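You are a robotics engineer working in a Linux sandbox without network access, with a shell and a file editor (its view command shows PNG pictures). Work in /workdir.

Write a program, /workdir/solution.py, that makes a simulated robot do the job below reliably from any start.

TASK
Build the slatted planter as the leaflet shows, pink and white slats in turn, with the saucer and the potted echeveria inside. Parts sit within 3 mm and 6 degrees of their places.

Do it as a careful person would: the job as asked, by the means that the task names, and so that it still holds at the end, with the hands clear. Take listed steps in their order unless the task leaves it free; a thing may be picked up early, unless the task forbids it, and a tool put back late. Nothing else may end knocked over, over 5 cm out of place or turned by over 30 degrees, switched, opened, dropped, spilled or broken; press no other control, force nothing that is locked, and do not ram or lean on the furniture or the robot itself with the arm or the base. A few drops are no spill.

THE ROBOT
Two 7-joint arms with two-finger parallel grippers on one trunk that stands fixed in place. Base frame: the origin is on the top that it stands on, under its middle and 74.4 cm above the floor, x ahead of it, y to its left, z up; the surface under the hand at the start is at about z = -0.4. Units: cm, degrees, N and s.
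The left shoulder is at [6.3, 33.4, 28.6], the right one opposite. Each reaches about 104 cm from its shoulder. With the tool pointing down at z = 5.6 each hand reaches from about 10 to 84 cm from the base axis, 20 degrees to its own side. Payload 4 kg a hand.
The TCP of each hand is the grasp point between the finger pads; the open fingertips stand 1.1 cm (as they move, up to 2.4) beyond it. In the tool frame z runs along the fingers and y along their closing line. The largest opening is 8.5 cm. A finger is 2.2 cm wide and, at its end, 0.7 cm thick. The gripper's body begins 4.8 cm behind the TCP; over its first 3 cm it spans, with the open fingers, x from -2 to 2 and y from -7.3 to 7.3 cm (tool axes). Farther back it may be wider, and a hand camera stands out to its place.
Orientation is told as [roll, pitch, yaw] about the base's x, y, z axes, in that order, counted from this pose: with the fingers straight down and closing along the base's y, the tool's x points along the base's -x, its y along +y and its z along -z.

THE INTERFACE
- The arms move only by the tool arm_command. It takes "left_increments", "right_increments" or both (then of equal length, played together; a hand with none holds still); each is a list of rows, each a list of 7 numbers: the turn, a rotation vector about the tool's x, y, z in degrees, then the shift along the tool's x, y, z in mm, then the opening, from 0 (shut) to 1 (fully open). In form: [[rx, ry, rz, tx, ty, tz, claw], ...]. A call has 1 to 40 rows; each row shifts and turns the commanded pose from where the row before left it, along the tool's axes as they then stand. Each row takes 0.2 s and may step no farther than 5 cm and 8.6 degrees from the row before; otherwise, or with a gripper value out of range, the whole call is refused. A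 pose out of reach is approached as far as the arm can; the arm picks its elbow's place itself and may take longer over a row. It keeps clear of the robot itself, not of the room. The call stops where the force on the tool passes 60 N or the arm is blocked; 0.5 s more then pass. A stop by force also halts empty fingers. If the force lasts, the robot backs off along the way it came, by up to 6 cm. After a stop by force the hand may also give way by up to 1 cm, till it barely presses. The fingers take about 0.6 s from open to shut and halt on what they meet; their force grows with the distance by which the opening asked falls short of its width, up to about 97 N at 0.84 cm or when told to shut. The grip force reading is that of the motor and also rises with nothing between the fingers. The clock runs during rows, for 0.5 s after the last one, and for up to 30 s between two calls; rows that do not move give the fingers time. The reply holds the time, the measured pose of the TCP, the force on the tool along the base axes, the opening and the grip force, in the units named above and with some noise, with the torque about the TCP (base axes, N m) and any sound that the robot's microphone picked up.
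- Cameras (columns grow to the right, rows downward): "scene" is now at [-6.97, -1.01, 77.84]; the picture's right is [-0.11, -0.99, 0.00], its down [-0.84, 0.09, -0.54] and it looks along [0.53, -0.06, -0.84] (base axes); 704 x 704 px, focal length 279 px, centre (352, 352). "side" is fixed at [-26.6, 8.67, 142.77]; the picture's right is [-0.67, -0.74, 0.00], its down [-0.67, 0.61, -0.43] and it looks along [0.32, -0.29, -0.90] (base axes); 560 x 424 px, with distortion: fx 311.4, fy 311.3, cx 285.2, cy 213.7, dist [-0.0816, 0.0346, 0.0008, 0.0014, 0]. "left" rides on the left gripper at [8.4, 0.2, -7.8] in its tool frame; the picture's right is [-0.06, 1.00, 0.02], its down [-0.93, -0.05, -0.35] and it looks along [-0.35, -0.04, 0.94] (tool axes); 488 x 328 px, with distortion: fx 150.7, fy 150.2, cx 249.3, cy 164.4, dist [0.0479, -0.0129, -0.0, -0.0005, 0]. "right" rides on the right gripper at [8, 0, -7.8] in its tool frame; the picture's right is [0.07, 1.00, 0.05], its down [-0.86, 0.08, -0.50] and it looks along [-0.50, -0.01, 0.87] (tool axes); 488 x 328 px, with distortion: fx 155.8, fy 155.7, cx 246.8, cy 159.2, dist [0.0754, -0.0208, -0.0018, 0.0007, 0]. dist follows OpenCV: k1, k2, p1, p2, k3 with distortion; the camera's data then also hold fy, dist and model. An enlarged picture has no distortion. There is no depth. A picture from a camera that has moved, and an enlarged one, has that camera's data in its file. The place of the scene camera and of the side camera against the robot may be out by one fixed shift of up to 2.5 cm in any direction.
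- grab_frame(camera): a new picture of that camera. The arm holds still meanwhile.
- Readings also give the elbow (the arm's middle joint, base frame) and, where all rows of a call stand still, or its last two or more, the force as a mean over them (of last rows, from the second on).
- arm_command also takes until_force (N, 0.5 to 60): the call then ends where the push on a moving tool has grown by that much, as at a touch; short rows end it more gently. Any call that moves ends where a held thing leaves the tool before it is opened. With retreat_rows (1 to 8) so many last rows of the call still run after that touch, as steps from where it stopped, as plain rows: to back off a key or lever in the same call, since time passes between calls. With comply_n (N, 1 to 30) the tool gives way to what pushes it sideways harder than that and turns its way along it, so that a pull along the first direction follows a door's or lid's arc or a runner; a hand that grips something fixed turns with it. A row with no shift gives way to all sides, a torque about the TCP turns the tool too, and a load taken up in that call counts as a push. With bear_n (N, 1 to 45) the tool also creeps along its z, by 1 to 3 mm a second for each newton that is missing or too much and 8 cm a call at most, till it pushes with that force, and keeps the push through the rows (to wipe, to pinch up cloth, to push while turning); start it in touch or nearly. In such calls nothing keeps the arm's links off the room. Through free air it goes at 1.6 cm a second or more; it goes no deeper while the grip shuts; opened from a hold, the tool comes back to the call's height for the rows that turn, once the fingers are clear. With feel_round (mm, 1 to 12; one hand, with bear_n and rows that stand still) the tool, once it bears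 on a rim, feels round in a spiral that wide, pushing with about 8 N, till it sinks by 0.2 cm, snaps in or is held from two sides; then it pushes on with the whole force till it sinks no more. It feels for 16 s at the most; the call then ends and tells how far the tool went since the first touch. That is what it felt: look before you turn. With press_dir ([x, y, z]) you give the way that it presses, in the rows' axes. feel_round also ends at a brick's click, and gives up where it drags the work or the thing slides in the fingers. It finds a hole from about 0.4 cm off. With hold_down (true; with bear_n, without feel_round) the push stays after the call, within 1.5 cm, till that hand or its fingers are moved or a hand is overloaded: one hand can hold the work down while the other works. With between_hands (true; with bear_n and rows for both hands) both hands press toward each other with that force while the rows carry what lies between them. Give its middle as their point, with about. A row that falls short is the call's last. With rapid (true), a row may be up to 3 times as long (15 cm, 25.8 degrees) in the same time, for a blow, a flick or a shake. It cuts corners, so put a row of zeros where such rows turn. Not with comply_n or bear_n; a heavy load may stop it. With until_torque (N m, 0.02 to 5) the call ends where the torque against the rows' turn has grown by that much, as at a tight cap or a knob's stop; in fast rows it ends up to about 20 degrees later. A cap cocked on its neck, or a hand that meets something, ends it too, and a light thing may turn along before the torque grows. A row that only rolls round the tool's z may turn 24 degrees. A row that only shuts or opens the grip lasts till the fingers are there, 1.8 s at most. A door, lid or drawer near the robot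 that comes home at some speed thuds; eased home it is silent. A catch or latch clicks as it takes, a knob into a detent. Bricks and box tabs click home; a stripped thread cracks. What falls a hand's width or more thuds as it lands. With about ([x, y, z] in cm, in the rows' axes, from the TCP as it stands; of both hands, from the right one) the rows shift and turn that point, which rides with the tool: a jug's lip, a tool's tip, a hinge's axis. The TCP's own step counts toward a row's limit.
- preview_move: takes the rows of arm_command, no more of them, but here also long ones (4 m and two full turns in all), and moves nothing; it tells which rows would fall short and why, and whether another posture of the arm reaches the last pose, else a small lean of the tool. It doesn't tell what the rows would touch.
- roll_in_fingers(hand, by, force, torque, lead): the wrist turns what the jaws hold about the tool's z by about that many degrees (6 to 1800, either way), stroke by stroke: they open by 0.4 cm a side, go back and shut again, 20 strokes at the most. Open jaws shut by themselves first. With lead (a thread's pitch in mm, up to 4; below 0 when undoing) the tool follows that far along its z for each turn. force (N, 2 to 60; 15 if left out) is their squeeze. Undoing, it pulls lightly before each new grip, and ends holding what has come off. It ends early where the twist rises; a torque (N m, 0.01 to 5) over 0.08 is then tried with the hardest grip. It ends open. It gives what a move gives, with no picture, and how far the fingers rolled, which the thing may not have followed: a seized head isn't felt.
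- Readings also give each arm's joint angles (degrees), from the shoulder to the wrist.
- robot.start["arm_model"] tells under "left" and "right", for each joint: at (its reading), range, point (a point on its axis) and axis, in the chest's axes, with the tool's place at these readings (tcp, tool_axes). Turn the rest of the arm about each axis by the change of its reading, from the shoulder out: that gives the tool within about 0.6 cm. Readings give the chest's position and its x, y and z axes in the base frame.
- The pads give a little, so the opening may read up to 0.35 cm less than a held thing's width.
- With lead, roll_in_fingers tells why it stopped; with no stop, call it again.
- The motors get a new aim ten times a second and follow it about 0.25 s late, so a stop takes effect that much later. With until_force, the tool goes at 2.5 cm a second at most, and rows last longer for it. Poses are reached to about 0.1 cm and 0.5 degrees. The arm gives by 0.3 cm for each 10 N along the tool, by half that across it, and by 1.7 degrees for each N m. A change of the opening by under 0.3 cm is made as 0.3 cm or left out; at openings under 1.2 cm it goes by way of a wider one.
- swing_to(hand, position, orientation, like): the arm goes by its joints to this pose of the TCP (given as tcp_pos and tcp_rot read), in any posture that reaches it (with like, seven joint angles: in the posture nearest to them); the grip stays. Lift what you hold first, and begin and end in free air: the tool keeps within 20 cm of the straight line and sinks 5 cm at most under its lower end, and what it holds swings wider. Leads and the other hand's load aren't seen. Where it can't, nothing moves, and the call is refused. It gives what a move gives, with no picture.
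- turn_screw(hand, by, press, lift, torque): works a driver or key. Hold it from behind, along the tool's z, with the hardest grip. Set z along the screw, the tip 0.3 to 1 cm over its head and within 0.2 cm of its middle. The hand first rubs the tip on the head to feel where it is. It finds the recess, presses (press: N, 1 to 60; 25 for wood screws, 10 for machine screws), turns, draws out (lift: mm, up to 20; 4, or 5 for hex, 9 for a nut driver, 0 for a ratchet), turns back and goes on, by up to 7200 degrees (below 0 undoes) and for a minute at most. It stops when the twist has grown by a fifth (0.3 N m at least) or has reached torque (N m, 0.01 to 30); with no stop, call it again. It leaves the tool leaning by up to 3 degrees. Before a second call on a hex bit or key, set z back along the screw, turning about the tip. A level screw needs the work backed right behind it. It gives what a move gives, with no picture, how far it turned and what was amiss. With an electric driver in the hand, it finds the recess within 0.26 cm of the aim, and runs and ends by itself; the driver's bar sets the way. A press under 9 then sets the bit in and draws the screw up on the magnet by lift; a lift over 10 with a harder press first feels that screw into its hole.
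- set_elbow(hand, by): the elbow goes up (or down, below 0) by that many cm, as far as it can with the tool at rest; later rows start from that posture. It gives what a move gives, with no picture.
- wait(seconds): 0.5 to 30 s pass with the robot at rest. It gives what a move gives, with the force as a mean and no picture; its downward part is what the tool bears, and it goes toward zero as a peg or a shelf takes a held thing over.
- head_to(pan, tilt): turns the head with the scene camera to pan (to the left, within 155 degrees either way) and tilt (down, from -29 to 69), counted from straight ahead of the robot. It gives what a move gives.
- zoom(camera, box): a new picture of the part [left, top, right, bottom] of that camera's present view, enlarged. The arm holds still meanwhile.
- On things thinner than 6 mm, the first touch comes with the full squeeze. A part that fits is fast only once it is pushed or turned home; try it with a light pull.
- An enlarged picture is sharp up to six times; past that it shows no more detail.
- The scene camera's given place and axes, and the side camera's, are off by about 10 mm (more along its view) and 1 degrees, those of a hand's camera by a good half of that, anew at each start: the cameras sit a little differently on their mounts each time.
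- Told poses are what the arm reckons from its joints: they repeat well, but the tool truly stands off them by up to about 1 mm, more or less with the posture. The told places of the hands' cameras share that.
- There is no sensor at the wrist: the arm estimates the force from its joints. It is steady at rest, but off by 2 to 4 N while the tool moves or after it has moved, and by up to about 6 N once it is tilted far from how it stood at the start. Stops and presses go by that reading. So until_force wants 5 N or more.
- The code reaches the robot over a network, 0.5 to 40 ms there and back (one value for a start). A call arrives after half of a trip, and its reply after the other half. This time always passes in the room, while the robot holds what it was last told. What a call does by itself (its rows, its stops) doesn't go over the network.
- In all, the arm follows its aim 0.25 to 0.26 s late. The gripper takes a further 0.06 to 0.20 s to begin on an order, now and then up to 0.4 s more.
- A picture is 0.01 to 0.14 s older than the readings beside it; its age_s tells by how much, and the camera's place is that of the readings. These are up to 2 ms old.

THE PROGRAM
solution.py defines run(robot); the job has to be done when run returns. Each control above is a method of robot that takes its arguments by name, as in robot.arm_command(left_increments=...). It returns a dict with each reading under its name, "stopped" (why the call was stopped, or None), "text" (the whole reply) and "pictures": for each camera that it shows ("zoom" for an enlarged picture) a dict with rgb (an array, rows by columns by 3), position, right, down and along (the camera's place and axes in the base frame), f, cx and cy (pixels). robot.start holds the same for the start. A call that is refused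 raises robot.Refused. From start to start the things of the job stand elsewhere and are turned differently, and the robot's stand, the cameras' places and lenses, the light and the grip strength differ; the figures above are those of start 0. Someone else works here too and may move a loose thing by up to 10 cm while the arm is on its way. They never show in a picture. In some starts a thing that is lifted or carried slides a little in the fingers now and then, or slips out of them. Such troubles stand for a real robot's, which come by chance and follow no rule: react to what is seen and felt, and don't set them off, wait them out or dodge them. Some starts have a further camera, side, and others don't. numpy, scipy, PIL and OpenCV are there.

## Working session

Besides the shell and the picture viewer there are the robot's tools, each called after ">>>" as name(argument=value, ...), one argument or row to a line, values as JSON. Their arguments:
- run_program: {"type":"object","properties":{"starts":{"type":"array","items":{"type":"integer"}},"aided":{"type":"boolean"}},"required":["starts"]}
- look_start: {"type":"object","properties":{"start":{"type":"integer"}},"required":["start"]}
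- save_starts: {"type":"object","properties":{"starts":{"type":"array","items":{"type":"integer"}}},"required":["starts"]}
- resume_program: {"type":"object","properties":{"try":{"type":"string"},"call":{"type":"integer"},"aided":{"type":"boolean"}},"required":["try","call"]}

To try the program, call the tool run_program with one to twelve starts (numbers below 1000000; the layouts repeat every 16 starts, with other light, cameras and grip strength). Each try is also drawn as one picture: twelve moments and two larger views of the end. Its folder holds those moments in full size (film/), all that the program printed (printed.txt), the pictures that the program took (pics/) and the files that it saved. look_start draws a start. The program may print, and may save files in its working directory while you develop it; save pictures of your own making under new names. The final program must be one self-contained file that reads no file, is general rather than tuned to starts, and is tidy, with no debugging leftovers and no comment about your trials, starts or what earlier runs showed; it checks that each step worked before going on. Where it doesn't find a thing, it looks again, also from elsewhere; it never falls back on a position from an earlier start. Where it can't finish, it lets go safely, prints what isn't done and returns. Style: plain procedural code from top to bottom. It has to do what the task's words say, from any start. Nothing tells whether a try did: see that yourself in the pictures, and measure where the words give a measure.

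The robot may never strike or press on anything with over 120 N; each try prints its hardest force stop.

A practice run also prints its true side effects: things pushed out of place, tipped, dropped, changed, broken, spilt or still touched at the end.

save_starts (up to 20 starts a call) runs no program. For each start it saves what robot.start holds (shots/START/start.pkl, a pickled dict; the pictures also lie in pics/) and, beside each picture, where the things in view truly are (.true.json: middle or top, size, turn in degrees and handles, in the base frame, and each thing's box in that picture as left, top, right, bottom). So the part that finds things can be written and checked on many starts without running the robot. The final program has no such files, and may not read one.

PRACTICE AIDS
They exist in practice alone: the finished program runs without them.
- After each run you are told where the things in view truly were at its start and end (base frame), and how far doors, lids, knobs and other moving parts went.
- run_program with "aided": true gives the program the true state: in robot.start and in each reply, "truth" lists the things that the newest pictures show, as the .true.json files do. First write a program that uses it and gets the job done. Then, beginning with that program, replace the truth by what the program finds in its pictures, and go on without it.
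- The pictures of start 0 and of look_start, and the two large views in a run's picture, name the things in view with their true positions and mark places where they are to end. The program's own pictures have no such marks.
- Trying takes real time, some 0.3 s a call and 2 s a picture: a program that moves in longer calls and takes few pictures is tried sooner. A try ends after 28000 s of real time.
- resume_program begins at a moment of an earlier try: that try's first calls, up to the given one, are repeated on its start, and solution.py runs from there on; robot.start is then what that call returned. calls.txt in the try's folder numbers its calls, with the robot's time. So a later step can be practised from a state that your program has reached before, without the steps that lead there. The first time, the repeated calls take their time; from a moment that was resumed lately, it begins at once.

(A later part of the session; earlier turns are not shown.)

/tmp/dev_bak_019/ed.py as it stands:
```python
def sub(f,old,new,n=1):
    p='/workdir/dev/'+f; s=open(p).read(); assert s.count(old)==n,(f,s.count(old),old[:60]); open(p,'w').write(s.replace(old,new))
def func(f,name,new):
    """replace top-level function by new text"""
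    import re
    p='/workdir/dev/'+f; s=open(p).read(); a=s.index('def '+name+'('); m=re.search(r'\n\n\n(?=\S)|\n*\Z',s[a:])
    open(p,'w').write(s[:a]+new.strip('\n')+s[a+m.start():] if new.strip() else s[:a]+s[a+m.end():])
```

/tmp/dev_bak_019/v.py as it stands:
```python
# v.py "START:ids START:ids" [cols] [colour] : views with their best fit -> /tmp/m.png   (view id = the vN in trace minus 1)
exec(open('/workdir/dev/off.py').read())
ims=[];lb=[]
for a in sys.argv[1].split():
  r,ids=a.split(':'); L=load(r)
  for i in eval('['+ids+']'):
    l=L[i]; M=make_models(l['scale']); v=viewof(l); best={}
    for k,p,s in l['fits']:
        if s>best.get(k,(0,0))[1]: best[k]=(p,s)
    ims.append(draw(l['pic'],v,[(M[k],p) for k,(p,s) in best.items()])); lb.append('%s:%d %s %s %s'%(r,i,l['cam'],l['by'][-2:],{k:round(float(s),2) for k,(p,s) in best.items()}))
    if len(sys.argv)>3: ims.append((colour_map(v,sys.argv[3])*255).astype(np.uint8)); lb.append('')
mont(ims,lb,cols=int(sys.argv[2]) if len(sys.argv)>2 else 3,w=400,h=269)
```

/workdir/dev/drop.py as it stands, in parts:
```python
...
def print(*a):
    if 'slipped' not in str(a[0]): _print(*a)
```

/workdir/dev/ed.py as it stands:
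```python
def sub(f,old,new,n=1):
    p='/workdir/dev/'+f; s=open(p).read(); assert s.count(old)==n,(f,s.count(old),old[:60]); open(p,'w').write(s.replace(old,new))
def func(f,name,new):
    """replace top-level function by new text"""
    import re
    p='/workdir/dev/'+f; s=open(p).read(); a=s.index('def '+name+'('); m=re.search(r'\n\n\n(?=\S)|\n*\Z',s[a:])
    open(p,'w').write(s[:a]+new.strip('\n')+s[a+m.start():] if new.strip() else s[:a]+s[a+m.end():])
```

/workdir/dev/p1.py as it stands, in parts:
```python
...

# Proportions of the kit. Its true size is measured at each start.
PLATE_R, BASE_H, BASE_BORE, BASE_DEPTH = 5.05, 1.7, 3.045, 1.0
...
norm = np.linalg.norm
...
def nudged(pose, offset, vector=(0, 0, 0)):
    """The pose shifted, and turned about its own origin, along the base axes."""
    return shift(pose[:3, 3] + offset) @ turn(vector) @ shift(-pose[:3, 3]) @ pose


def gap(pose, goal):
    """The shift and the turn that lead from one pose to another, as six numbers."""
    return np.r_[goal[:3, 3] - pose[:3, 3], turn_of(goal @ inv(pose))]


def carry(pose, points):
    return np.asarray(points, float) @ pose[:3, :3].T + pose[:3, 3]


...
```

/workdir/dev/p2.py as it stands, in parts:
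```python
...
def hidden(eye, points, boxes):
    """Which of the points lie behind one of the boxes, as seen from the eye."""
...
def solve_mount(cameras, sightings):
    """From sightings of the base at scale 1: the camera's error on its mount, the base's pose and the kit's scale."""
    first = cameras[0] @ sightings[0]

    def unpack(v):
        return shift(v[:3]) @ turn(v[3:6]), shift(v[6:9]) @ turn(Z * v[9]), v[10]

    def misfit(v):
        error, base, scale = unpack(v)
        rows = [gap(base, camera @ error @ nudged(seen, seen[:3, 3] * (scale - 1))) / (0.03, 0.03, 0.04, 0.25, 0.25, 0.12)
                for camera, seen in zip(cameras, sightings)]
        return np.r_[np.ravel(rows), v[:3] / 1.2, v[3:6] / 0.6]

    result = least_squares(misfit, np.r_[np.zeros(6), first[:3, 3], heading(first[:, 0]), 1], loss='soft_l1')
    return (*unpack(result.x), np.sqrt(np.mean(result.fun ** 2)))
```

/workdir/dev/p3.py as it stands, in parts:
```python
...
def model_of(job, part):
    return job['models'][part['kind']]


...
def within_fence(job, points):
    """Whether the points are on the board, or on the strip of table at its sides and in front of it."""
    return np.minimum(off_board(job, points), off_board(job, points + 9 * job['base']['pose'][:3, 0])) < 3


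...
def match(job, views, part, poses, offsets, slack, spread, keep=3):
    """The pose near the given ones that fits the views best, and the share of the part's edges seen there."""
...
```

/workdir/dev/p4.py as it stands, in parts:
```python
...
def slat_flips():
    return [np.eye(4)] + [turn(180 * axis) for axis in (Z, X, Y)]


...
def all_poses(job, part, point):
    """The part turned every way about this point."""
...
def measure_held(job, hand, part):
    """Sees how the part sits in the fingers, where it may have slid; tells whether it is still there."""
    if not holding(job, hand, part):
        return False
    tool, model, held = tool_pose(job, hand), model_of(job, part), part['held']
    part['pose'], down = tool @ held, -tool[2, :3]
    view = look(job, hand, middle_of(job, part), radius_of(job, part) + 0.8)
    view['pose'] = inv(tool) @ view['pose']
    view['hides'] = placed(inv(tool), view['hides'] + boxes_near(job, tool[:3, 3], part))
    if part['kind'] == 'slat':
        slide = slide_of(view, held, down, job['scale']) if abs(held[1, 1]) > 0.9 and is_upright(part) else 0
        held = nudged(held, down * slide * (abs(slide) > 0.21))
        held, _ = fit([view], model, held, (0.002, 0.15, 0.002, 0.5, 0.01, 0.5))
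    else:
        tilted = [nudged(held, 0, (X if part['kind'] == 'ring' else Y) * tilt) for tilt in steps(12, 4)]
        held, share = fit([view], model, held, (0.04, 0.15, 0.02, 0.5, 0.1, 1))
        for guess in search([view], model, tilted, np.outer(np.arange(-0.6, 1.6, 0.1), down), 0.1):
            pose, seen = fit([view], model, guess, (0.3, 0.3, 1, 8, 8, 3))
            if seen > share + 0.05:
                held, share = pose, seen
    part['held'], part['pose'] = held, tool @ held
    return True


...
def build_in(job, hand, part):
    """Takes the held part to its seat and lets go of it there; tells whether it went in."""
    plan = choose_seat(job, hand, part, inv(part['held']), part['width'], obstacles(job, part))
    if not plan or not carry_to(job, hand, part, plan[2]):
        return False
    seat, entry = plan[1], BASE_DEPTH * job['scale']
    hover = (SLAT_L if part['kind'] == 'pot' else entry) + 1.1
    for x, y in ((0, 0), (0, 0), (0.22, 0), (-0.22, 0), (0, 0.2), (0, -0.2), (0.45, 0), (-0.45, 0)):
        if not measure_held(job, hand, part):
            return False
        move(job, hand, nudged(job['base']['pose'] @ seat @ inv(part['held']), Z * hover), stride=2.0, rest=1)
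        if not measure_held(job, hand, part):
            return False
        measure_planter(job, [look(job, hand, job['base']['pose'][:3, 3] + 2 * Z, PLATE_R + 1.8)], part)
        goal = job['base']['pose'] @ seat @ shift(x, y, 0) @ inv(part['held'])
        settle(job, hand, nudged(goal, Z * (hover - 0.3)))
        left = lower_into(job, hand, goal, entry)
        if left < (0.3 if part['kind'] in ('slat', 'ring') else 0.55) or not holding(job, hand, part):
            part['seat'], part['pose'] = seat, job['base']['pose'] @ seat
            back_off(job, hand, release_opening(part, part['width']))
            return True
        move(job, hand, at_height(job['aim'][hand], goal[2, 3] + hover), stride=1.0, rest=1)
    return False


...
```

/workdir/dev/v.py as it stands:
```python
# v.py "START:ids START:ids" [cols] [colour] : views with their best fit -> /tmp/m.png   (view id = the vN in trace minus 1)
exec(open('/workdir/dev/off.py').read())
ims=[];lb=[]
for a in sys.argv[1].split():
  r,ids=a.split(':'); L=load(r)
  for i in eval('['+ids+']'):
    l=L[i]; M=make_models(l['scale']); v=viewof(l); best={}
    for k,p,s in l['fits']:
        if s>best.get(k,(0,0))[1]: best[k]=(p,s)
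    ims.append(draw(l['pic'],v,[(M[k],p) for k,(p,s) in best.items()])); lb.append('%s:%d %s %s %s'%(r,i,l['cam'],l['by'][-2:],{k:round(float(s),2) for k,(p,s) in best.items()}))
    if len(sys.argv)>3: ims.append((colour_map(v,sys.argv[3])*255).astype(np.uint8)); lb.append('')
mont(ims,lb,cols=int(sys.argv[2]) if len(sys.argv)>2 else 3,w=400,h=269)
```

View /tmp/m.png

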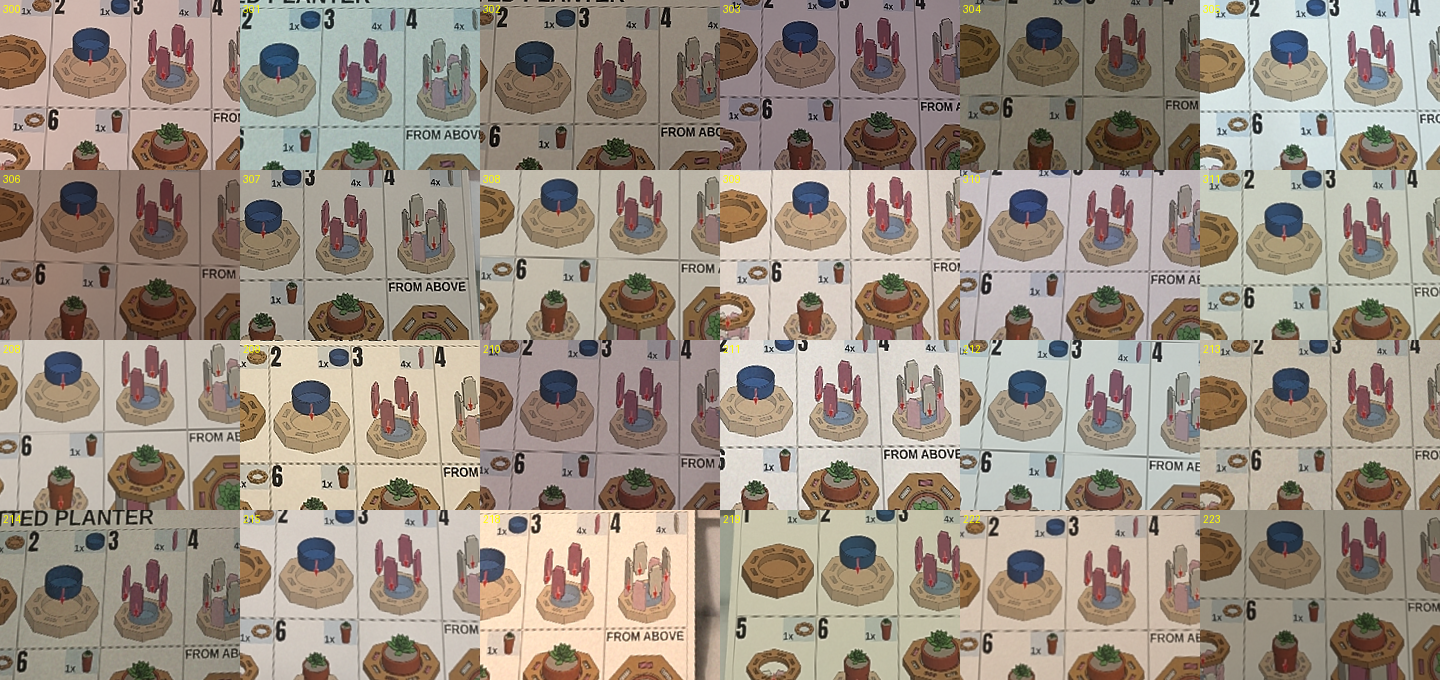

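```bash
cd /workdir/dev && python - <<'EOF'
from ed import *
sub('p4.py',"np.arange(-0.6, 1.6, 0.1)","np.arange(-1, 1.6, 0.1)")
sub('p4.py',"('slat', 'ring') else 0.55)","('slat', 'ring') else 0.75)")
sub('p1.py',"Its true size is measured at each start.","Its true size is measured with the cameras.")
EOF
awk 'length>120{print FILENAME":"FNR": "$0}' p?.py; cat p?.py > /tmp/all.py; python -m pyflakes /tmp/all.py 2>&1 | head; python - <<'EOF'
import ast,re
s=open('/tmp/all.py').read(); t=ast.parse(s)
names=[n.name for n in t.body if isinstance(n,ast.FunctionDef)]+[x.id for n in t.body if isinstance(n,ast.Assign) for g in n.targets for x in ast.walk(g) if isinstance(x,ast.Name)]
print('unused',[n for n in names if len(re.findall(r'\b'+n+r'\b',s))<2])
for f in t.body:
    if isinstance(f,ast.FunctionDef):
        st={x.id for x in ast.walk(f) if isinstance(x,ast.Name) and isinstance(x.ctx,ast.Store)}|{a.arg for a in f.args.args}
        ld={x.id for x in ast.walk(f) if isinstance(x,ast.Name) and isinstance(x.ctx,ast.Load)}
        if st-ld-{'_'} or st&set(names): print(f.name,'unused',st-ld-{'_'},'shadow',st&set(names))
EOF
```

```text
p1.py:274:         joint, knuckle = np.array([[0, way * (pad + 2.55), tip - 5.1], [0, way * (5.5 + 0.2 * pad), -6.35 - 0.56 * pad]])
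p2.py:95:     clear = ((middle >= before) & (middle > after) & (middle > 0.01) & (middle > 1.7 * askew)) * middle / (middle + 0.03)
p2.py:204:         rows = [gap(base, camera @ error @ nudged(seen, seen[:3, 3] * (scale - 1))) / (0.03, 0.03, 0.04, 0.25, 0.25, 0.12)
p3.py:51:     fence = carry(job['base']['pose'], np.vstack([slope - Z * BASE_H, walls - Z * BASE_H, job['models']['cleats']['skin']]))
p4.py:151:         if 0.1 < area < 6 and within_fence(job, point) and not hidden(view['pose'][:3, 3], point[None], view['hides'])[0]:
p4.py:189:         pose, share = match(job, views, part, all_poses(job, part, middle - Z), offsets, 0.35, (1, 1, 1, 15, 15, 15), 16)
p4.py:395:         poses = [(max(0, 14 - norm(slot[:2, 3] - avoid[:2])) - 3, slot @ flip) for slot in slots for flip in slat_flips()]
python3.13: No module named pyflakes
unused []
search unused {'row'} shadow set()
```

```bash
cd /workdir/dev && python - <<'EOF'
from ed import *
sub('p1.py',"""        joint, knuckle = np.array([[0, way * (pad + 2.55), tip - 5.1], [0, way * (5.5 + 0.2 * pad), -6.35 - 0.56 * pad]])
""","""        joint = np.array([0, way * (pad + 2.55), tip - 5.1])
        knuckle = np.array([0, way * (5.5 + 0.2 * pad), -6.35 - 0.56 * pad])
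""")
sub('p2.py',"""    clear = ((middle >= before) & (middle > after) & (middle > 0.01) & (middle > 1.7 * askew)) * middle / (middle + 0.03)
""","""    peaks = (middle >= before) & (middle > after) & (middle > 0.01) & (middle > 1.7 * askew)
    clear = peaks * middle / (middle + 0.03)
""")
sub('p2.py',"""        rows = [gap(base, camera @ error @ nudged(seen, seen[:3, 3] * (scale - 1))) / (0.03, 0.03, 0.04, 0.25, 0.25, 0.12)
""","""        rows = [gap(base, camera @ error @ nudged(seen, seen[:3, 3] * (scale - 1))) / noise
""")
sub('p2.py',"    first = cameras[0] @ sightings[0]\n","    first, noise = cameras[0] @ sightings[0], (0.03, 0.03, 0.04, 0.25, 0.25, 0.12)\n")
sub('p3.py',"""    fence = carry(job['base']['pose'], np.vstack([slope - Z * BASE_H, walls - Z * BASE_H, job['models']['cleats']['skin']]))
    return np.vstack([fence] + [carry(part['pose'], model_of(job, part)['skin'])
                                for part in job['parts'] if part is not skip])
""","""    fence = np.vstack([slope - Z * BASE_H, walls - Z * BASE_H, job['models']['cleats']['skin']])
    parts = [carry(part['pose'], model_of(job, part)['skin']) for part in job['parts'] if part is not skip]
    return np.vstack([carry(job['base']['pose'], fence)] + parts)
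""")
sub('p4.py',"""        if 0.1 < area < 6 and within_fence(job, point) and not hidden(view['pose'][:3, 3], point[None], view['hides'])[0]:
""","""        behind_fingers = hidden(view['pose'][:3, 3], point[None], view['hides'])[0]
        if 0.1 < area < 6 and within_fence(job, point) and not behind_fingers:
""")
sub('p4.py',"""        pose, share = match(job, views, part, all_poses(job, part, middle - Z), offsets, 0.35, (1, 1, 1, 15, 15, 15), 16)
""","""        poses = all_poses(job, part, middle - Z)
        pose, _ = match(job, views, part, poses, offsets, 0.35, (1, 1, 1, 15, 15, 15), 16)
""")
sub('p4.py',"""        poses = [(max(0, 14 - norm(slot[:2, 3] - avoid[:2])) - 3, slot @ flip) for slot in slots for flip in slat_flips()]
""","""        poses = [(max(0, 14 - norm(slot[:2, 3] - avoid[:2])) - 3, slot @ flip)
                 for slot in slots for flip in slat_flips()]
""")
EOF
./mk.sh hook.py
```

```text
1575 ../solution.py
```

>>> run_program(
  starts=[312,313,314,315,416,417,418,419,420,421,422,423],
)

```text
start 312: the program ran to its end; ended at 513 s after 410 calls; force stops 0; side effects: none; picture: runs/024_start312/film.png
truly, at the start (base frame, cm): pink slat middle [23.7, 16.9, 4.4], turned 91.0 degrees; white slat middle [24.6, -22.8, 4.4], turned 91.0 degrees; pink slat middle [23.5, 25.3, 4.4], turned -89.0 degrees; white slat middle [24.5, -18.6, 4.4], turned 91.0 degrees; pink slat middle [24.4, -14.4, 4.4], turned 91.0 degrees; white slat middle [23.6, 21.1, 4.4], turned -89.0 degrees; pink slat middle [23.8, 12.8, 4.4], turned 91.0 degrees; white slat middle [24.7, -26.9, 4.4], turned 91.0 degrees; top ring middle [38.2, 19.2, 1.9], turned -115.0 degrees; drip saucer middle [31.5, -12.4, 1.6], turned -108.0 degrees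; potted echeveria middle [33.4, -21.4, 5.8], turned -122.0 degrees; planter leaflet middle [60.2, -2.6, 12.8], turned -89.0 degrees; planter project board middle [33.0, -0.6, 0.8], turned -89.0 degrees; planter base middle [29.1, -0.7, 1.4], turned -89.0 degrees; cactus middle [61.9, 33.3, 7.6], turned 1.0 degrees; brush pot middle [52.6, 55.3, 4.3], turned 147.0 degrees
truly, at the end (base frame, cm): pink slat middle [33.0, -0.7, 4.7], turned 92.0 degrees; white slat middle [26.0, 2.0, 4.7], turned 46.0 degrees; pink slat middle [29.0, -4.8, 4.7], turned -179.0 degrees; white slat middle [31.8, -3.6, 4.7], turned 47.0 degrees; pink slat middle [24.8, -0.9, 4.7], turned 91.0 degrees; white slat middle [31.7, 2.2, 4.7], turned -44.0 degrees; pink slat middle [28.8, 3.3, 4.7], turned -178.0 degrees; white slat middle [26.1, -3.7, 4.7], turned -44.0 degrees; top ring middle [28.9, -0.8, 7.8], turned -134.0 degrees; drip saucer middle [29.0, -0.8, 2.2], turned -107.0 degrees; potted echeveria middle [28.9, -0.8, 6.9], turned -91.0 degrees; yellow t-shirt middle [24.2, 54.8, 3.1], its own corners (two of the hem, then the upper outer ends) [[18.3, 52.2, -0.3], [23.2, 57.0, -0.3], [34.8, 54.0, -0.3], [26.7, 50.9, -0.3]], the middle of its top edge [25.8, 52.7, 7.2], 17% lying open; cactus middle [7.6, 56.5, 7.6], turned -1.0 degrees; brush pot middle [52.6, 55.3, 4.3], turned 147.0 degrees
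The planter is built.

start 313: the program ran to its end; ended at 491 s after 399 calls; force stops 0; side effects: none; picture: runs/024_start313/film.png
truly, at the start (base frame, cm): pink slat middle [20.9, 24.0, 4.4], turned 101.0 degrees; white slat middle [22.3, 16.3, 4.4], turned 101.0 degrees; pink slat middle [21.6, 20.1, 4.4], turned 101.0 degrees; white slat middle [28.5, -16.6, 4.4], turned 101.0 degrees; pink slat middle [27.8, -12.8, 4.4], turned 101.0 degrees; white slat middle [23.0, 12.4, 4.4], turned -79.0 degrees; pink slat middle [29.2, -20.5, 4.4], turned -79.0 degrees; white slat middle [29.9, -24.3, 4.4], turned 101.0 degrees; top ring middle [35.3, 19.9, 2.0], turned -58.0 degrees; drip saucer middle [42.4, -0.8, 1.7], turned 169.0 degrees; potted echeveria middle [48.3, -23.0, 5.7], turned -116.0 degrees; planter leaflet middle [60.1, 6.6, 13.1], turned -80.0 degrees; planter project board middle [33.7, 1.4, 0.9], turned -79.0 degrees; planter base middle [30.0, 0.7, 1.5], turned -79.0 degrees; brush pot middle [48.9, 56.0, 4.5], turned -176.0 degrees; cactus middle [70.8, -26.0, 7.8], turned -131.0 degrees
truly, at the end (base frame, cm): pink slat middle [29.2, 4.4, 4.6], turned 12.0 degrees; white slat middle [27.9, -2.5, 4.7], turned 147.0 degrees; pink slat middle [26.2, -0.1, 4.7], turned 102.0 degrees; white slat middle [33.2, -1.4, 4.7], turned 58.0 degrees; white slat middle [32.0, 3.9, 4.6], turned -33.0 degrees; pink slat middle [33.7, 1.5, 4.7], turned -79.0 degrees; white slat middle [26.7, 2.7, 4.7], turned 57.0 degrees; top ring middle [29.9, 0.7, 7.5], turned -78.0 degrees; drip saucer middle [30.0, 0.7, 2.3], turned 166.0 degrees; potted echeveria middle [29.9, 0.7, 6.7], turned -74.0 degrees; yellow t-shirt middle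 [16.0, 54.6, 3.3], its own corners (two of the hem, then the upper outer ends) [[10.5, 51.1, -0.1], [14.6, 56.7, -0.1], [26.6, 55.5, -0.1], [19.1, 51.2, -0.1]], the middle of its top edge [17.9, 52.8, 7.5], 17% lying open; brush pot middle [48.9, 56.0, 4.5], turned -176.0 degrees
The planter is built.

start 314: the program ran to its end; ended at 480 s after 391 calls; force stops 0; side effects: none; picture: runs/024_start314/film.png
truly, at the start (base frame, cm): pink slat middle [21.2, -17.2, 3.7], turned 77.0 degrees; white slat middle [23.8, -5.7, 3.7], turned -103.0 degrees; pink slat middle [29.5, 19.2, 3.7], turned 79.0 degrees; white slat middle [31.3, 26.9, 3.7], turned -103.0 degrees; pink slat middle [30.4, 23.1, 3.7], turned -103.0 degrees; white slat middle [22.1, -13.3, 3.7], turned 77.0 degrees; pink slat middle [22.9, -9.5, 3.7], turned 77.0 degrees; white slat middle [32.1, 30.7, 3.7], turned 77.0 degrees; top ring middle [44.9, 21.8, 1.3], turned 98.0 degrees; drip saucer middle [46.4, -1.4, 1.0], turned 135.0 degrees; potted echeveria middle [32.0, -25.1, 5.0], turned -51.0 degrees; planter leaflet middle [63.4, 7.9, 12.4], turned -102.0 degrees; planter project board middle [34.9, 4.9, 0.2], turned -103.0 degrees; planter base middle [31.2, 5.7, 0.8], turned -103.0 degrees; cactus middle [74.7, 43.1, 7.2], turned 127.0 degrees; yellow t-shirt middle [39.9, 60.8, 2.6], its own corners (two of the hem, then the upper outer ends) [[33.5, 59.7, -0.8], [39.4, 63.2, -0.8], [49.9, 57.4, -0.7], [41.4, 56.5, -0.8]], the middle of its top edge [40.9, 58.3, 6.8], 17% lying open
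truly, at the end (base frame, cm): pink slat middle [27.4, 6.8, 4.0], turned 77.0 degrees; white slat middle [29.2, 9.1, 4.0], turned 31.0 degrees; pink slat middle [32.1, 9.5, 4.0], turned 165.0 degrees; white slat middle [34.4, 7.8, 4.0], turned -59.0 degrees; pink slat middle [30.2, 2.1, 4.0], turned -14.0 degrees; white slat middle [33.1, 2.6, 4.0], turned 31.0 degrees; pink slat middle [34.9, 4.9, 4.0], turned 76.0 degrees; white slat middle [27.8, 3.9, 4.0], turned -59.0 degrees; top ring middle [31.1, 5.9, 6.8], turned 76.0 degrees; drip saucer middle [31.2, 5.8, 1.6], turned 46.0 degrees; potted echeveria middle [31.2, 5.9, 6.0], turned -5.0 degrees; yellow t-shirt middle [39.9, 60.8, 2.6], its own corners (two of the hem, then the upper outer ends) [[33.5, 59.7, -0.8], [39.4, 63.2, -0.8], [49.9, 57.4, -0.7], [41.4, 56.5, -0.8]], the middle of its top edge [40.9, 58.3, 6.8], 17% lying open
The planter is built.

start 315: the program ran to its end; ended at 483 s after 399 calls; force stops 0; side effects: none; picture: runs/024_start315/film.png
truly, at the start (base frame, cm): pink slat middle [21.2, -21.9, 4.3], turned -96.0 degrees; white slat middle [25.9, 23.3, 4.3], turned 84.0 degrees; pink slat middle [25.5, 19.3, 4.3], turned 84.0 degrees; white slat middle [22.4, -10.1, 4.3], turned 84.0 degrees; pink slat middle [25.1, 15.4, 4.3], turned 84.0 degrees; white slat middle [22.0, -14.1, 4.3], turned 84.0 degrees; pink slat middle [21.6, -18.0, 4.3], turned 84.0 degrees; white slat middle [26.3, 27.2, 4.3], turned 83.0 degrees; top ring middle [37.4, 20.5, 1.9], turned -73.0 degrees; drip saucer middle [38.0, 0.2, 1.6], turned -70.0 degrees; potted echeveria middle [37.2, -24.6, 5.6], turned 180.0 degrees; planter leaflet middle [58.1, -7.1, 13.0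], turned -97.0 degrees; planter project board middle [32.2, 1.8, 0.8], turned -96.0 degrees; planter base middle [28.4, 2.1, 1.4], turned -96.0 degrees
truly, at the end (base frame, cm): pink slat middle [27.9, -1.9, 4.6], turned 174.0 degrees; white slat middle [31.2, 4.4, 4.6], turned 129.0 degrees; pink slat middle [32.1, 1.6, 4.6], turned 84.0 degrees; white slat middle [30.7, -1.0, 4.6], turned 39.0 degrees; pink slat middle [28.7, 5.8, 4.6], turned 174.0 degrees; white slat middle [25.3, -0.5, 4.6], turned 128.0 degrees; pink slat middle [24.4, 2.4, 4.6], turned 84.0 degrees; white slat middle [25.8, 4.9, 4.6], turned -141.0 degrees; top ring middle [28.2, 2.0, 7.5], turned -96.0 degrees; drip saucer middle [28.3, 2.1, 2.3], turned -15.0 degrees; potted echeveria middle [28.2, 2.0, 6.7], turned -141.0 degrees; yellow t-shirt middle [30.4, 57.9, 3.2], its own corners (two of the hem, then the upper outer ends) [[24.2, 56.0, -0.1], [29.7, 60.2, -0.1], [40.9, 55.7, -0.1], [32.4, 53.7, -0.2]], the middle of its top edge [31.8, 55.5, 7.4], 17% lying open; cactus middle [10.2, 55.4, 7.8], turned 132.0 degrees; clear tub middle [54.0, 56.9, 6.3], turned -39.0 degrees
The planter is built.

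start 416: the program ran to its end; ended at 512 s after 411 calls; force stops 0; side effects: none; picture: runs/024_start416/film.png
truly, at the start (base frame, cm): pink slat middle [26.5, 15.9, 4.3], turned 88.0 degrees; white slat middle [25.4, -14.2, 4.3], turned 88.0 degrees; pink slat middle [26.9, 28.0, 4.3], turned 88.0 degrees; white slat middle [26.8, 24.0, 4.3], turned 88.0 degrees; pink slat middle [25.1, -22.3, 4.3], turned 88.0 degrees; white slat middle [25.3, -18.2, 4.3], turned 88.0 degrees; pink slat middle [26.7, 20.0, 4.3], turned 88.0 degrees; white slat middle [25.6, -10.2, 4.3], turned 88.0 degrees; top ring middle [39.6, 21.5, 1.9], turned -119.0 degrees; drip saucer middle [34.9, -14.4, 1.6], turned 69.0 degrees; potted echeveria middle [32.6, -27.4, 5.7], turned 143.0 degrees; planter leaflet middle [61.6, 3.0, 12.9], turned -91.0 degrees; planter base middle [30.8, 2.7, 1.4], turned -92.0 degrees; planter project board middle [34.6, 2.5, 0.8], turned -92.0 degrees; yellow t-shirt middle [29.1, 58.4, 3.1], its own corners (two of the hem, then the upper outer ends) [[23.0, 56.2, -0.2], [28.2, 60.7, -0.2], [39.6, 56.9, -0.2], [31.4, 54.4, -0.3]], the middle of its top edge [30.6, 56.2, 7.3], 17% lying open
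truly, at the end (base frame, cm): pink slat middle [30.8, 6.6, 4.6], turned 178.0 degrees; white slat middle [33.3, -0.2, 4.6], turned 43.0 degrees; pink slat middle [34.6, 2.5, 4.6], turned 88.0 degrees; white slat middle [27.8, 0.0, 4.6], turned 133.0 degrees; pink slat middle [26.7, 2.9, 4.6], turned 88.0 degrees; white slat middle [28.0, 5.6, 4.6], turned 43.0 degrees; pink slat middle [30.5, -1.2, 4.6], turned 178.0 degrees; white slat middle [33.5, 5.4, 4.6], turned 132.0 degrees; top ring middle [30.6, 2.7, 7.5], turned -137.0 degrees; drip saucer middle [30.8, 2.8, 2.2], turned 97.0 degrees; potted echeveria middle [30.7, 2.8, 6.7], turned -174.0 degrees; yellow t-shirt middle [29.1, 58.4, 3.1], its own corners (two of the hem, then the upper outer ends) [[23.0, 56.2, -0.2], [28.2, 60.7, -0.2], [39.6, 56.9, -0.2], [31.4, 54.4, -0.3]], the middle of its top edge [30.6, 56.2, 7.3], 17% lying open
The planter is built.

start 417: the program ran to its end; ended at 496 s after 411 calls; force stops 0; side effects: none; picture: runs/024_start417/film.png
truly, at the start (base frame, cm): pink slat middle [23.4, 18.5, 4.5], turned -78.0 degrees; white slat middle [24.3, 14.4, 4.5], turned -79.0 degrees; pink slat middle [25.2, 10.4, 4.5], turned 103.0 degrees; white slat middle [26.1, 6.3, 4.5], turned 103.0 degrees; pink slat middle [32.0, -20.1, 4.5], turned 103.0 degrees; white slat middle [33.8, -28.2, 4.5], turned 103.0 degrees; pink slat middle [32.9, -24.1, 4.5], turned 103.0 degrees; white slat middle [34.7, -32.2, 4.5], turned -77.0 degrees; top ring middle [39.5, 15.5, 2.0], turned -93.0 degrees; drip saucer middle [50.2, -13.5, 1.6], turned 117.0 degrees; potted echeveria middle [53.8, -27.1, 5.9], turned 96.0 degrees; planter leaflet middle [64.4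, 1.0, 12.9], turned -77.0 degrees; planter project board middle [37.8, -4.9, 0.8], turned -77.0 degrees; planter base middle [33.9, -5.8, 1.4], turned -77.0 degrees
truly, at the end (base frame, cm): pink slat middle [37.8, -4.8, 4.8], turned -78.0 degrees; white slat middle [31.7, -9.1, 4.8], turned -33.0 degrees; pink slat middle [33.0, -1.7, 4.8], turned 12.0 degrees; white slat middle [36.1, -2.3, 4.8], turned 147.0 degrees; pink slat middle [29.9, -6.5, 4.8], turned 103.0 degrees; white slat middle [37.3, -7.9, 4.8], turned -123.0 degrees; pink slat middle [34.7, -9.6, 4.8], turned 12.0 degrees; white slat middle [30.5, -3.5, 4.8], turned 58.0 degrees; top ring middle [33.9, -5.6, 7.8], turned -123.0 degrees; drip saucer middle [33.9, -5.7, 2.3], turned 99.0 degrees; potted echeveria middle [33.9, -5.7, 7.0], turned 123.0 degrees; cactus middle [14.4, -54.8, 7.7], turned -95.0 degrees; yellow t-shirt middle [18.3, 47.7, 3.2], its own corners (two of the hem, then the upper outer ends) [[12.9, 44.0, -0.2], [16.8, 49.7, -0.2], [28.8, 49.0, -0.2], [21.5, 44.4, -0.2]], the middle of its top edge [20.3, 45.9, 7.3], 17% lying open; brush pot middle [48.3, 54.0, 4.4], turned -54.0 degrees
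The planter is built.

start 418: the program ran to its end; ended at 513 s after 398 calls; force stops 0; side effects: none; picture: runs/024_start418/film.png
truly, at the start (base frame, cm): pink slat middle [23.8, 20.7, 4.3], turned -86.0 degrees; white slat middle [22.9, 32.4, 4.3], turned 94.0 degrees; pink slat middle [23.2, 28.5, 4.3], turned 94.0 degrees; white slat middle [26.0, -8.6, 4.3], turned -86.0 degrees; pink slat middle [25.7, -4.7, 4.3], turned 94.0 degrees; white slat middle [26.3, -12.5, 4.3], turned 94.0 degrees; pink slat middle [23.5, 24.6, 4.3], turned 94.0 degrees; white slat middle [26.6, -16.4, 4.3], turned 94.0 degrees; top ring middle [35.3, 28.7, 1.9], turned -71.0 degrees; drip saucer middle [44.2, 12.0, 1.6], turned 30.0 degrees; potted echeveria middle [36.9, -19.4, 5.6], turned 82.0 degrees; brush pot middle [41.4, 65.6, 4.5], turned -17.0 degrees; planter base middle [29.4, 8.4, 1.4], turned -86.0 degrees; planter project board middle [33.1, 8.7, 0.9], turned -86.0 degrees; planter leaflet middle [60.0, 9.3, 13.0], turned -87.0 degrees; yellow t-shirt middle [21.3, 63.6, 3.2], its own corners (two of the hem, then the upper outer ends) [[15.5, 60.6, -0.1], [20.2, 65.7, -0.1], [32.0, 63.3, -0.1], [24.0, 59.8, -0.2]], the middle of its top edge [23.1, 61.5, 7.4], 17% lying open
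truly, at the end (base frame, cm): pink slat middle [29.0, 12.2, 4.6], turned 5.0 degrees; white slat middle [32.3, 6.0, 4.6], turned 50.0 degrees; pink slat middle [25.6, 8.1, 4.6], turned 95.0 degrees; white slat middle [31.8, 11.4, 4.6], turned -40.0 degrees; pink slat middle [29.7, 4.6, 4.6], turned 5.0 degrees; white slat middle [26.9, 5.5, 4.6], turned 140.0 degrees; pink slat middle [33.2, 8.8, 4.6], turned 95.0 degrees; white slat middle [26.4, 10.9, 4.6], turned 50.0 degrees; top ring middle [29.3, 8.5, 7.4], turned -130.0 degrees; drip saucer middle [29.4, 8.5, 2.3], turned 36.0 degrees; potted echeveria middle [29.3, 8.4, 6.6], turned 119.0 degrees; yellow t-shirt middle [21.3, 63.6, 3.2], its own corners (two of the hem, then the upper outer ends) [[15.5, 60.6, -0.1], [20.2, 65.7, -0.1], [32.0, 63.3, -0.1], [24.0, 59.8, -0.2]], the middle of its top edge [23.1, 61.5, 7.4], 17% lying open; brush pot middle [41.4, 65.6, 4.5], turned -17.0 degrees; clear tub middle [-2.1, 58.9, 6.3], turned -49.0 degrees
The planter is built.

start 419: the program ran to its end; ended at 595 s after 470 calls; force stops 0; side effects: none; picture: runs/024_start419/film.png
truly, at the start (base frame, cm): pink slat middle [26.1, 11.5, 4.5], turned -82.0 degrees; white slat middle [30.5, -18.4, 4.5], turned -82.0 degrees; pink slat middle [24.9, 19.5, 4.5], turned 98.0 degrees; white slat middle [31.1, -22.4, 4.5], turned -82.0 degrees; pink slat middle [31.7, -26.4, 4.5], turned 98.0 degrees; white slat middle [24.4, 23.5, 4.5], turned -82.0 degrees; pink slat middle [25.5, 15.5, 4.5], turned -82.0 degrees; white slat middle [29.9, -14.4, 4.5], turned 98.0 degrees; top ring middle [38.0, 19.4, 2.1], turned 98.0 degrees; drip saucer middle [43.2, 3.8, 1.8], turned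 95.0 degrees; potted echeveria middle [38.0, -30.3, 5.9], turned -121.0 degrees; planter leaflet middle [62.4, 9.4, 13.1], turned -81.0 degrees; planter base middle [32.8, -0.8, 1.6], turned -82.0 degrees; planter project board middle [36.5, -0.2, 1.0], turned -82.0 degrees
truly, at the end (base frame, cm): pink slat middle [36.6, -0.4, 4.8], turned -82.0 degrees; white slat middle [35.7, -3.3, 4.8], turned -128.0 degrees; pink slat middle [28.8, -1.3, 4.8], turned 97.0 degrees; white slat middle [29.6, 1.6, 4.8], turned -128.0 degrees; pink slat middle [33.2, -4.7, 4.8], turned 8.0 degrees; white slat middle [30.2, -4.0, 4.8], turned -38.0 degrees; pink slat middle [32.2, 3.0, 4.8], turned 7.0 degrees; white slat middle [35.1, 2.2, 4.8], turned 143.0 degrees; top ring middle [32.7, -0.8, 7.7], turned 52.0 degrees; drip saucer middle [32.7, -0.9, 2.4], turned 55.0 degrees; potted echeveria middle [32.8, -0.8, 6.9], turned -70.0 degrees; yellow t-shirt middle [21.0, 53.7, 3.3], its own corners (two of the hem, then the upper outer ends) [[15.4, 50.4, 0.0], [19.7, 55.8, 0.0], [31.6, 54.2, 0.0], [24.0, 50.2, -0.1]], the middle of its top edge [22.9, 51.8, 7.5], 17% lying open
The white slat slipped out of the fingers.
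The top ring slipped out of the fingers.
The planter is built.

start 420: the program ran to its end; ended at 477 s after 396 calls; force stops 0; side effects: none; picture: runs/024_start420/film.png
truly, at the start (base frame, cm): pink slat middle [26.5, 33.3, 4.2], turned 92.0 degrees; white slat middle [26.9, 25.2, 4.2], turned 92.0 degrees; pink slat middle [28.6, -13.6, 4.2], turned -88.0 degrees; white slat middle [26.7, 29.3, 4.2], turned -88.0 degrees; pink slat middle [28.7, -17.7, 4.2], turned 92.0 degrees; white slat middle [27.1, 21.1, 4.2], turned 92.0 degrees; pink slat middle [28.4, -9.5, 4.2], turned 92.0 degrees; white slat middle [28.2, -5.5, 4.2], turned 92.0 degrees; top ring middle [37.0, 27.8, 1.7], turned -157.0 degrees; drip saucer middle [49.8, -3.4, 1.4], turned -86.0 degrees; potted echeveria middle [39.2, -20.6, 5.5], turned -122.0 degrees; planter leaflet middle [63.4, 10.2, 12.7], turned -88.0 degrees; planter base middle [32.5, 8.0, 1.2], turned -88.0 degrees; planter project board middle [36.4, 8.2, 0.6], turned -88.0 degrees
truly, at the end (base frame, cm): pink slat middle [32.4, 12.1, 4.5], turned 3.0 degrees; white slat middle [29.9, 5.2, 4.5], turned 138.0 degrees; pink slat middle [32.7, 4.1, 4.5], turned -178.0 degrees; white slat middle [29.6, 10.8, 4.5], turned -132.0 degrees; pink slat middle [28.6, 7.9, 4.5], turned 93.0 degrees; white slat middle [35.2, 11.1, 4.5], turned 138.0 degrees; pink slat middle [36.5, 8.3, 4.5], turned 93.0 degrees; white slat middle [35.5, 5.4, 4.5], turned 48.0 degrees; top ring middle [32.5, 8.1, 7.4], turned -177.0 degrees; drip saucer middle [32.6, 8.1, 2.1], turned 171.0 degrees; potted echeveria middle [32.6, 8.1, 6.6], turned -73.0 degrees; yellow t-shirt middle [26.4, 63.5, 2.9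], its own corners (two of the hem, then the upper outer ends) [[20.5, 60.7, -0.4], [25.4, 65.7, -0.4], [37.0, 62.8, -0.4], [29.0, 59.6, -0.5]], the middle of its top edge [28.1, 61.3, 7.1], 17% lying open; cactus middle [61.5, 56.1, 7.5], turned -128.0 degrees
The planter is built.

start 421: the program ran to its end; ended at 484 s after 404 calls; force stops 0; side effects: none; picture: runs/024_start421/film.png
truly, at the start (base frame, cm): pink slat middle [25.1, -22.4, 4.0], turned -99.0 degrees; white slat middle [31.4, 18.2, 4.0], turned 81.0 degrees; pink slat middle [30.2, 10.5, 4.0], turned -99.0 degrees; white slat middle [30.8, 14.3, 4.0], turned -99.0 degrees; pink slat middle [25.7, -18.5, 4.0], turned 81.0 degrees; white slat middle [24.5, -26.2, 4.0], turned 81.0 degrees; pink slat middle [29.6, 6.6, 4.0], turned -99.0 degrees; white slat middle [23.9, -30.1, 4.0], turned 81.0 degrees; top ring middle [41.1, 10.3, 1.6], turned -71.0 degrees; drip saucer middle [45.4, -24.5, 1.3], turned 114.0 degrees; potted echeveria middle [31.1, -34.3, 5.3], turned 7.0 degrees; cactus middle [57.3, -56.8, 7.5], turned 69.0 degrees; planter leaflet middle [62.9, -11.4, 12.7], turned -99.0 degrees; planter project board middle [35.9, -7.2, 0.5], turned -99.0 degrees; planter base middle [32.2, -6.7, 1.1], turned -99.0 degrees; cactus middle [70.1, 20.4, 7.5], turned -157.0 degrees
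truly, at the end (base frame, cm): pink slat middle [28.5, -5.9, 4.3], turned -100.0 degrees; white slat middle [29.2, -8.8, 4.3], turned 125.0 degrees; pink slat middle [32.9, -2.9, 4.3], turned 170.0 degrees; white slat middle [30.1, -3.5, 4.3], turned -145.0 degrees; pink slat middle [31.6, -10.3, 4.3], turned -10.0 degrees; white slat middle [34.4, -9.7, 4.3], turned 35.0 degrees; pink slat middle [36.0, -7.2, 4.3], turned -100.0 degrees; white slat middle [35.4, -4.4, 4.3], turned 125.0 degrees; top ring middle [32.3, -6.6, 7.1], turned -55.0 degrees; drip saucer middle [32.3, -6.6, 1.9], turned 13.0 degrees; potted echeveria middle [32.3, -6.6, 6.3], turned 57.0 degrees; yellow t-shirt middle [37.0, 48.9, 2.9], its own corners (two of the hem, then the upper outer ends) [[30.7, 47.4, -0.4], [36.4, 51.3, -0.4], [47.3, 46.2, -0.4], [38.8, 44.6, -0.5]], the middle of its top edge [38.2, 46.5, 7.1], 17% lying open; cactus middle [57.3, -56.8, 7.5], turned 69.0 degrees; clear tub middle [60.9, 44.1, 6.0], turned 37.0 degrees
The planter is built.

start 422: the program ran to its end; ended at 500 s after 390 calls; force stops 0; side effects: none; picture: runs/024_start422/film.png
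truly, at the start (base frame, cm): pink slat middle [33.3, 27.3, 3.8], turned -103.0 degrees; white slat middle [35.1, 35.1, 3.8], turned -103.0 degrees; pink slat middle [24.0, -13.2, 3.8], turned -103.0 degrees; white slat middle [32.4, 23.5, 3.8], turned 77.0 degrees; pink slat middle [26.6, -1.7, 3.8], turned 77.0 degrees; white slat middle [34.2, 31.2, 3.8], turned 77.0 degrees; pink slat middle [24.8, -9.4, 3.8], turned 77.0 degrees; white slat middle [25.7, -5.5, 3.8], turned 77.0 degrees; top ring middle [46.6, 25.2, 1.3], turned 74.0 degrees; drip saucer middle [35.9, -3.2, 1.0], turned 59.0 degrees; potted echeveria middle [29.7, -17.5, 5.1], turned 38.0 degrees; planter leaflet middle [64.4, 4.6, 12.4], turned -102.0 degrees; planter base middle [34.1, 9.8, 0.8], turned -103.0 degrees; planter project board middle [37.8, 9.0, 0.3], turned -103.0 degrees
truly, at the end (base frame, cm): pink slat middle [37.9, 9.0, 4.0], turned -102.0 degrees; white slat middle [30.9, 7.8, 4.0], turned 122.0 degrees; pink slat middle [30.4, 10.7, 4.0], turned -103.0 degrees; white slat middle [32.1, 13.1, 4.0], turned -147.0 degrees; pink slat middle [35.0, 13.7, 4.0], turned 168.0 degrees; white slat middle [37.4, 11.9, 4.0], turned -57.0 degrees; pink slat middle [33.3, 6.1, 4.0], turned -12.0 degrees; white slat middle [36.2, 6.6, 4.0], turned -147.0 degrees; top ring middle [34.1, 9.9, 6.9], turned 33.0 degrees; drip saucer middle [34.2, 9.8, 1.7], turned 76.0 degrees; potted echeveria middle [34.1, 9.9, 6.1], turned 71.0 degrees; brush pot middle [16.1, 63.0, 3.9], turned -104.0 degrees; yellow t-shirt middle [42.9, 64.9, 2.6], its own corners (two of the hem, then the upper outer ends) [[36.5, 63.8, -0.7], [42.5, 67.3, -0.7], [53.0, 61.5, -0.7], [44.4, 60.5, -0.8]],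 the middle of its top edge [43.9, 62.4, 6.8], 17% lying open
The planter is built.

start 423: the program ran to its end; ended at 97 s after 53 calls; force stops 0; side effects: none; picture: runs/024_start423/film.png
truly, at the start (base frame, cm): pink slat middle [21.4, 23.1, 4.4], turned 100.0 degrees; white slat middle [22.8, 14.9, 4.4], turned 100.0 degrees; pink slat middle [22.1, 19.0, 4.4], turned 100.0 degrees; white slat middle [23.5, 10.8, 4.4], turned 100.0 degrees; pink slat middle [30.1, -28.4, 4.4], turned -80.0 degrees; white slat middle [28.0, -16.1, 4.4], turned -80.0 degrees; pink slat middle [29.4, -24.3, 4.4], turned 100.0 degrees; white slat middle [28.7, -20.2, 4.4], turned 100.0 degrees; top ring middle [34.7, 18.3, 1.8], turned -101.0 degrees; drip saucer middle [47.1, -3.6, 1.5], turned -68.0 degrees; potted echeveria middle [41.9, -28.8, 5.8], turned -48.0 degrees; planter leaflet middle [61.5, 3.4, 12.8], turned -80.0 degrees; planter project board middle [34.6, -1.1, 0.7], turned -80.0 degrees; planter base middle [30.6, -1.8, 1.3], turned -80.0 degrees; window handle middle [75.4, 10.5, 63.2], turned to 0.0 degrees (shut 0.0, open 90.0)
truly, at the end (base frame, cm): pink slat middle [21.4, 23.1, 4.4], turned 100.0 degrees; white slat middle [22.8, 14.9, 4.4], turned 100.0 degrees; pink slat middle [22.1, 19.0, 4.4], turned 100.0 degrees; white slat middle [23.5, 10.8, 4.4], turned 100.0 degrees; pink slat middle [30.1, -28.4, 4.4], turned -80.0 degrees; white slat middle [28.0, -16.1, 4.4], turned -80.0 degrees; pink slat middle [29.4, -24.3, 4.4], turned 100.0 degrees; white slat middle [28.7, -20.2, 4.4], turned 100.0 degrees; top ring middle [34.7, 18.3, 1.8], turned -101.0 degrees; drip saucer middle [47.1, -3.6, 1.5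], turned -68.0 degrees; potted echeveria middle [41.9, -28.8, 5.8], turned -48.0 degrees; cactus middle [38.8, 58.7, 7.6], turned 117.0 degrees; yellow t-shirt middle [17.8, 52.4, 3.0], its own corners (two of the hem, then the upper outer ends) [[12.3, 49.0, -0.4], [16.4, 54.5, -0.4], [28.4, 53.1, -0.4], [20.8, 49.0, -0.4]], the middle of its top edge [19.7, 50.5, 7.2], 17% lying open
truly, parts that move: window handle turns from 0 (shut) to 90 (open) degrees: 0 at the start, 0 to 0 on the way, 0 at the end
Not done; still to be built in: all parts (the base could not be found).
```

```bash
cd /workdir/dev && python sd.py 024; cut -c1-220 ../runs/024_start423/trace.txt; python v.py "024_start423:0,1,2 024_start313:-1" 4 wood
```

```text
start312 
start313 
start314 
start315 
start416 v51 slat/pink cj v62
start417 v66 slat/white cj v77 | v77 slat/white cj v88
start418 
start419 
start420 
start421 
start422 
start423 
121 of 121
   0.0 v0   > survey 
   8.2 v1     match base/wood@[0.  0.  2.1] -> ([29.29 -1.38  2.1  -0.   -0.01  9.92] 0.97) 
   8.2 v1     match base/wood@[0.  0.  2.1] -> ([ 57.93 -10.82   2.1   -0.     0.    20.08] 0.37) 
   8.2 v1     match base/wood@[0.  0.  2.1] -> ([55.9  -1.53  2.1   0.    0.    3.99] 0.40) 
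   8.2 v1     match base/wood@[0.  0.  2.1] -> ([ 33.22  18.29   2.1    0.    -0.01 -11.09] 1.00) 
   8.2 v1     match base/wood@[0.  0.  2.1] -> ([31.87 -1.21  2.1  -0.    0.    6.48] 0.23) 
   8.2 v1     match base/wood@[0.  0.  2.1] -> ([ 60.14 -13.84   2.1    0.     0.    19.99] 0.29) 
   8.2 v1    spot_upright base/wood@[0.  0.  2.1] -> True 
  26.7 v6     off [ 0.28  0.   -0.12 -0.15 -0.26 -0.2 ]
  26.7 v7    calibrate right -> False 
  37.9 v8     match base/wood@[29.29 -1.38  2.1 ] -> ([29.38 -1.2   2.1  -0.   -0.02  9.98] 0.95) 
  37.9 v8     match base/wood@[29.29 -1.38  2.1 ] -> ([ 57.72 -10.7    2.1   -0.     0.    22.02] 0.37) 
  37.9 v8     match base/wood@[29.29 -1.38  2.1 ] -> ([ 59.39  -2.22   2.1   -0.     0.   -17.9 ] 0.34) 
  37.9 v8     match base/wood@[29.29 -1.38  2.1 ] -> ([25.63 -0.33  2.1  -0.    0.   -3.67] 0.24) 
  37.9 v8     match base/wood@[29.29 -1.38  2.1 ] -> ([ 33.33  18.48   2.1    0.01  -0.02 -10.93] 1.00) 
  37.9 v8     match base/wood@[29.29 -1.38  2.1 ] -> ([28.72  1.9   2.1  -0.    0.   21.3 ] 0.22) 
  37.9 v8    spot_upright base/wood@[29.29 -1.38  2.1 ] -> True 
  49.9 v10    off [-0.29  0.02 -0.2  -0.08  0.06  0.2 ]
  53.3 v12    off [-0.29 -0.04 -0.18 -0.31  0.26  0.4 ]
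  56.5 v13    off [-0.3  -0.01 -0.09  0.11  0.4   0.4 ]
  56.5 v14   calibrate right -> False 
  67.7 v15    match base/wood@[29.38 -1.2   2.1 ] -> ([29.18 -1.55  2.11 -0.   -0.01  9.94] 0.96) 
  67.7 v15    match base/wood@[29.38 -1.2   2.1 ] -> ([ 57.6  -10.83   2.1   -0.     0.   -21.54] 0.40) 
  67.7 v15    match base/wood@[29.38 -1.2   2.1 ] -> ([56.29 -2.86  2.1  -0.   -0.   13.56] 0.37) 
  67.7 v15    match base/wood@[29.38 -1.2   2.1 ] -> ([ 33.11  18.08   2.11   0.01  -0.01 -10.95] 1.00) 
  67.7 v15    match base/wood@[29.38 -1.2   2.1 ] -> ([31.82 -1.76  2.1   0.    0.    9.97] 0.20) 
  67.7 v15    match base/wood@[29.38 -1.2   2.1 ] -> ([ 59.71 -13.61   2.1    0.     0.    15.82] 0.42) 
  67.7 v15   spot_upright base/wood@[29.38 -1.2   2.1 ] -> True 
  86.3 v21   calibrate right -> False 
  86.3 v21  survey  -> base cpu6Traceback (most recent call last):
  File "/workdir/dev/v.py", line 11, in <module>
    if len(sys.argv)>3: ims.append((colour_map(v,sys.argv[3])*255).astype(np.uint8)); lb.append('')
                                    ~~~~~~~~~~^^^^^^^^^^^^^^^
  File "<string>", line 328, in colour_map
TypeError: unsupported operand type(s) for -: 'float' and 'NoneType'
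```

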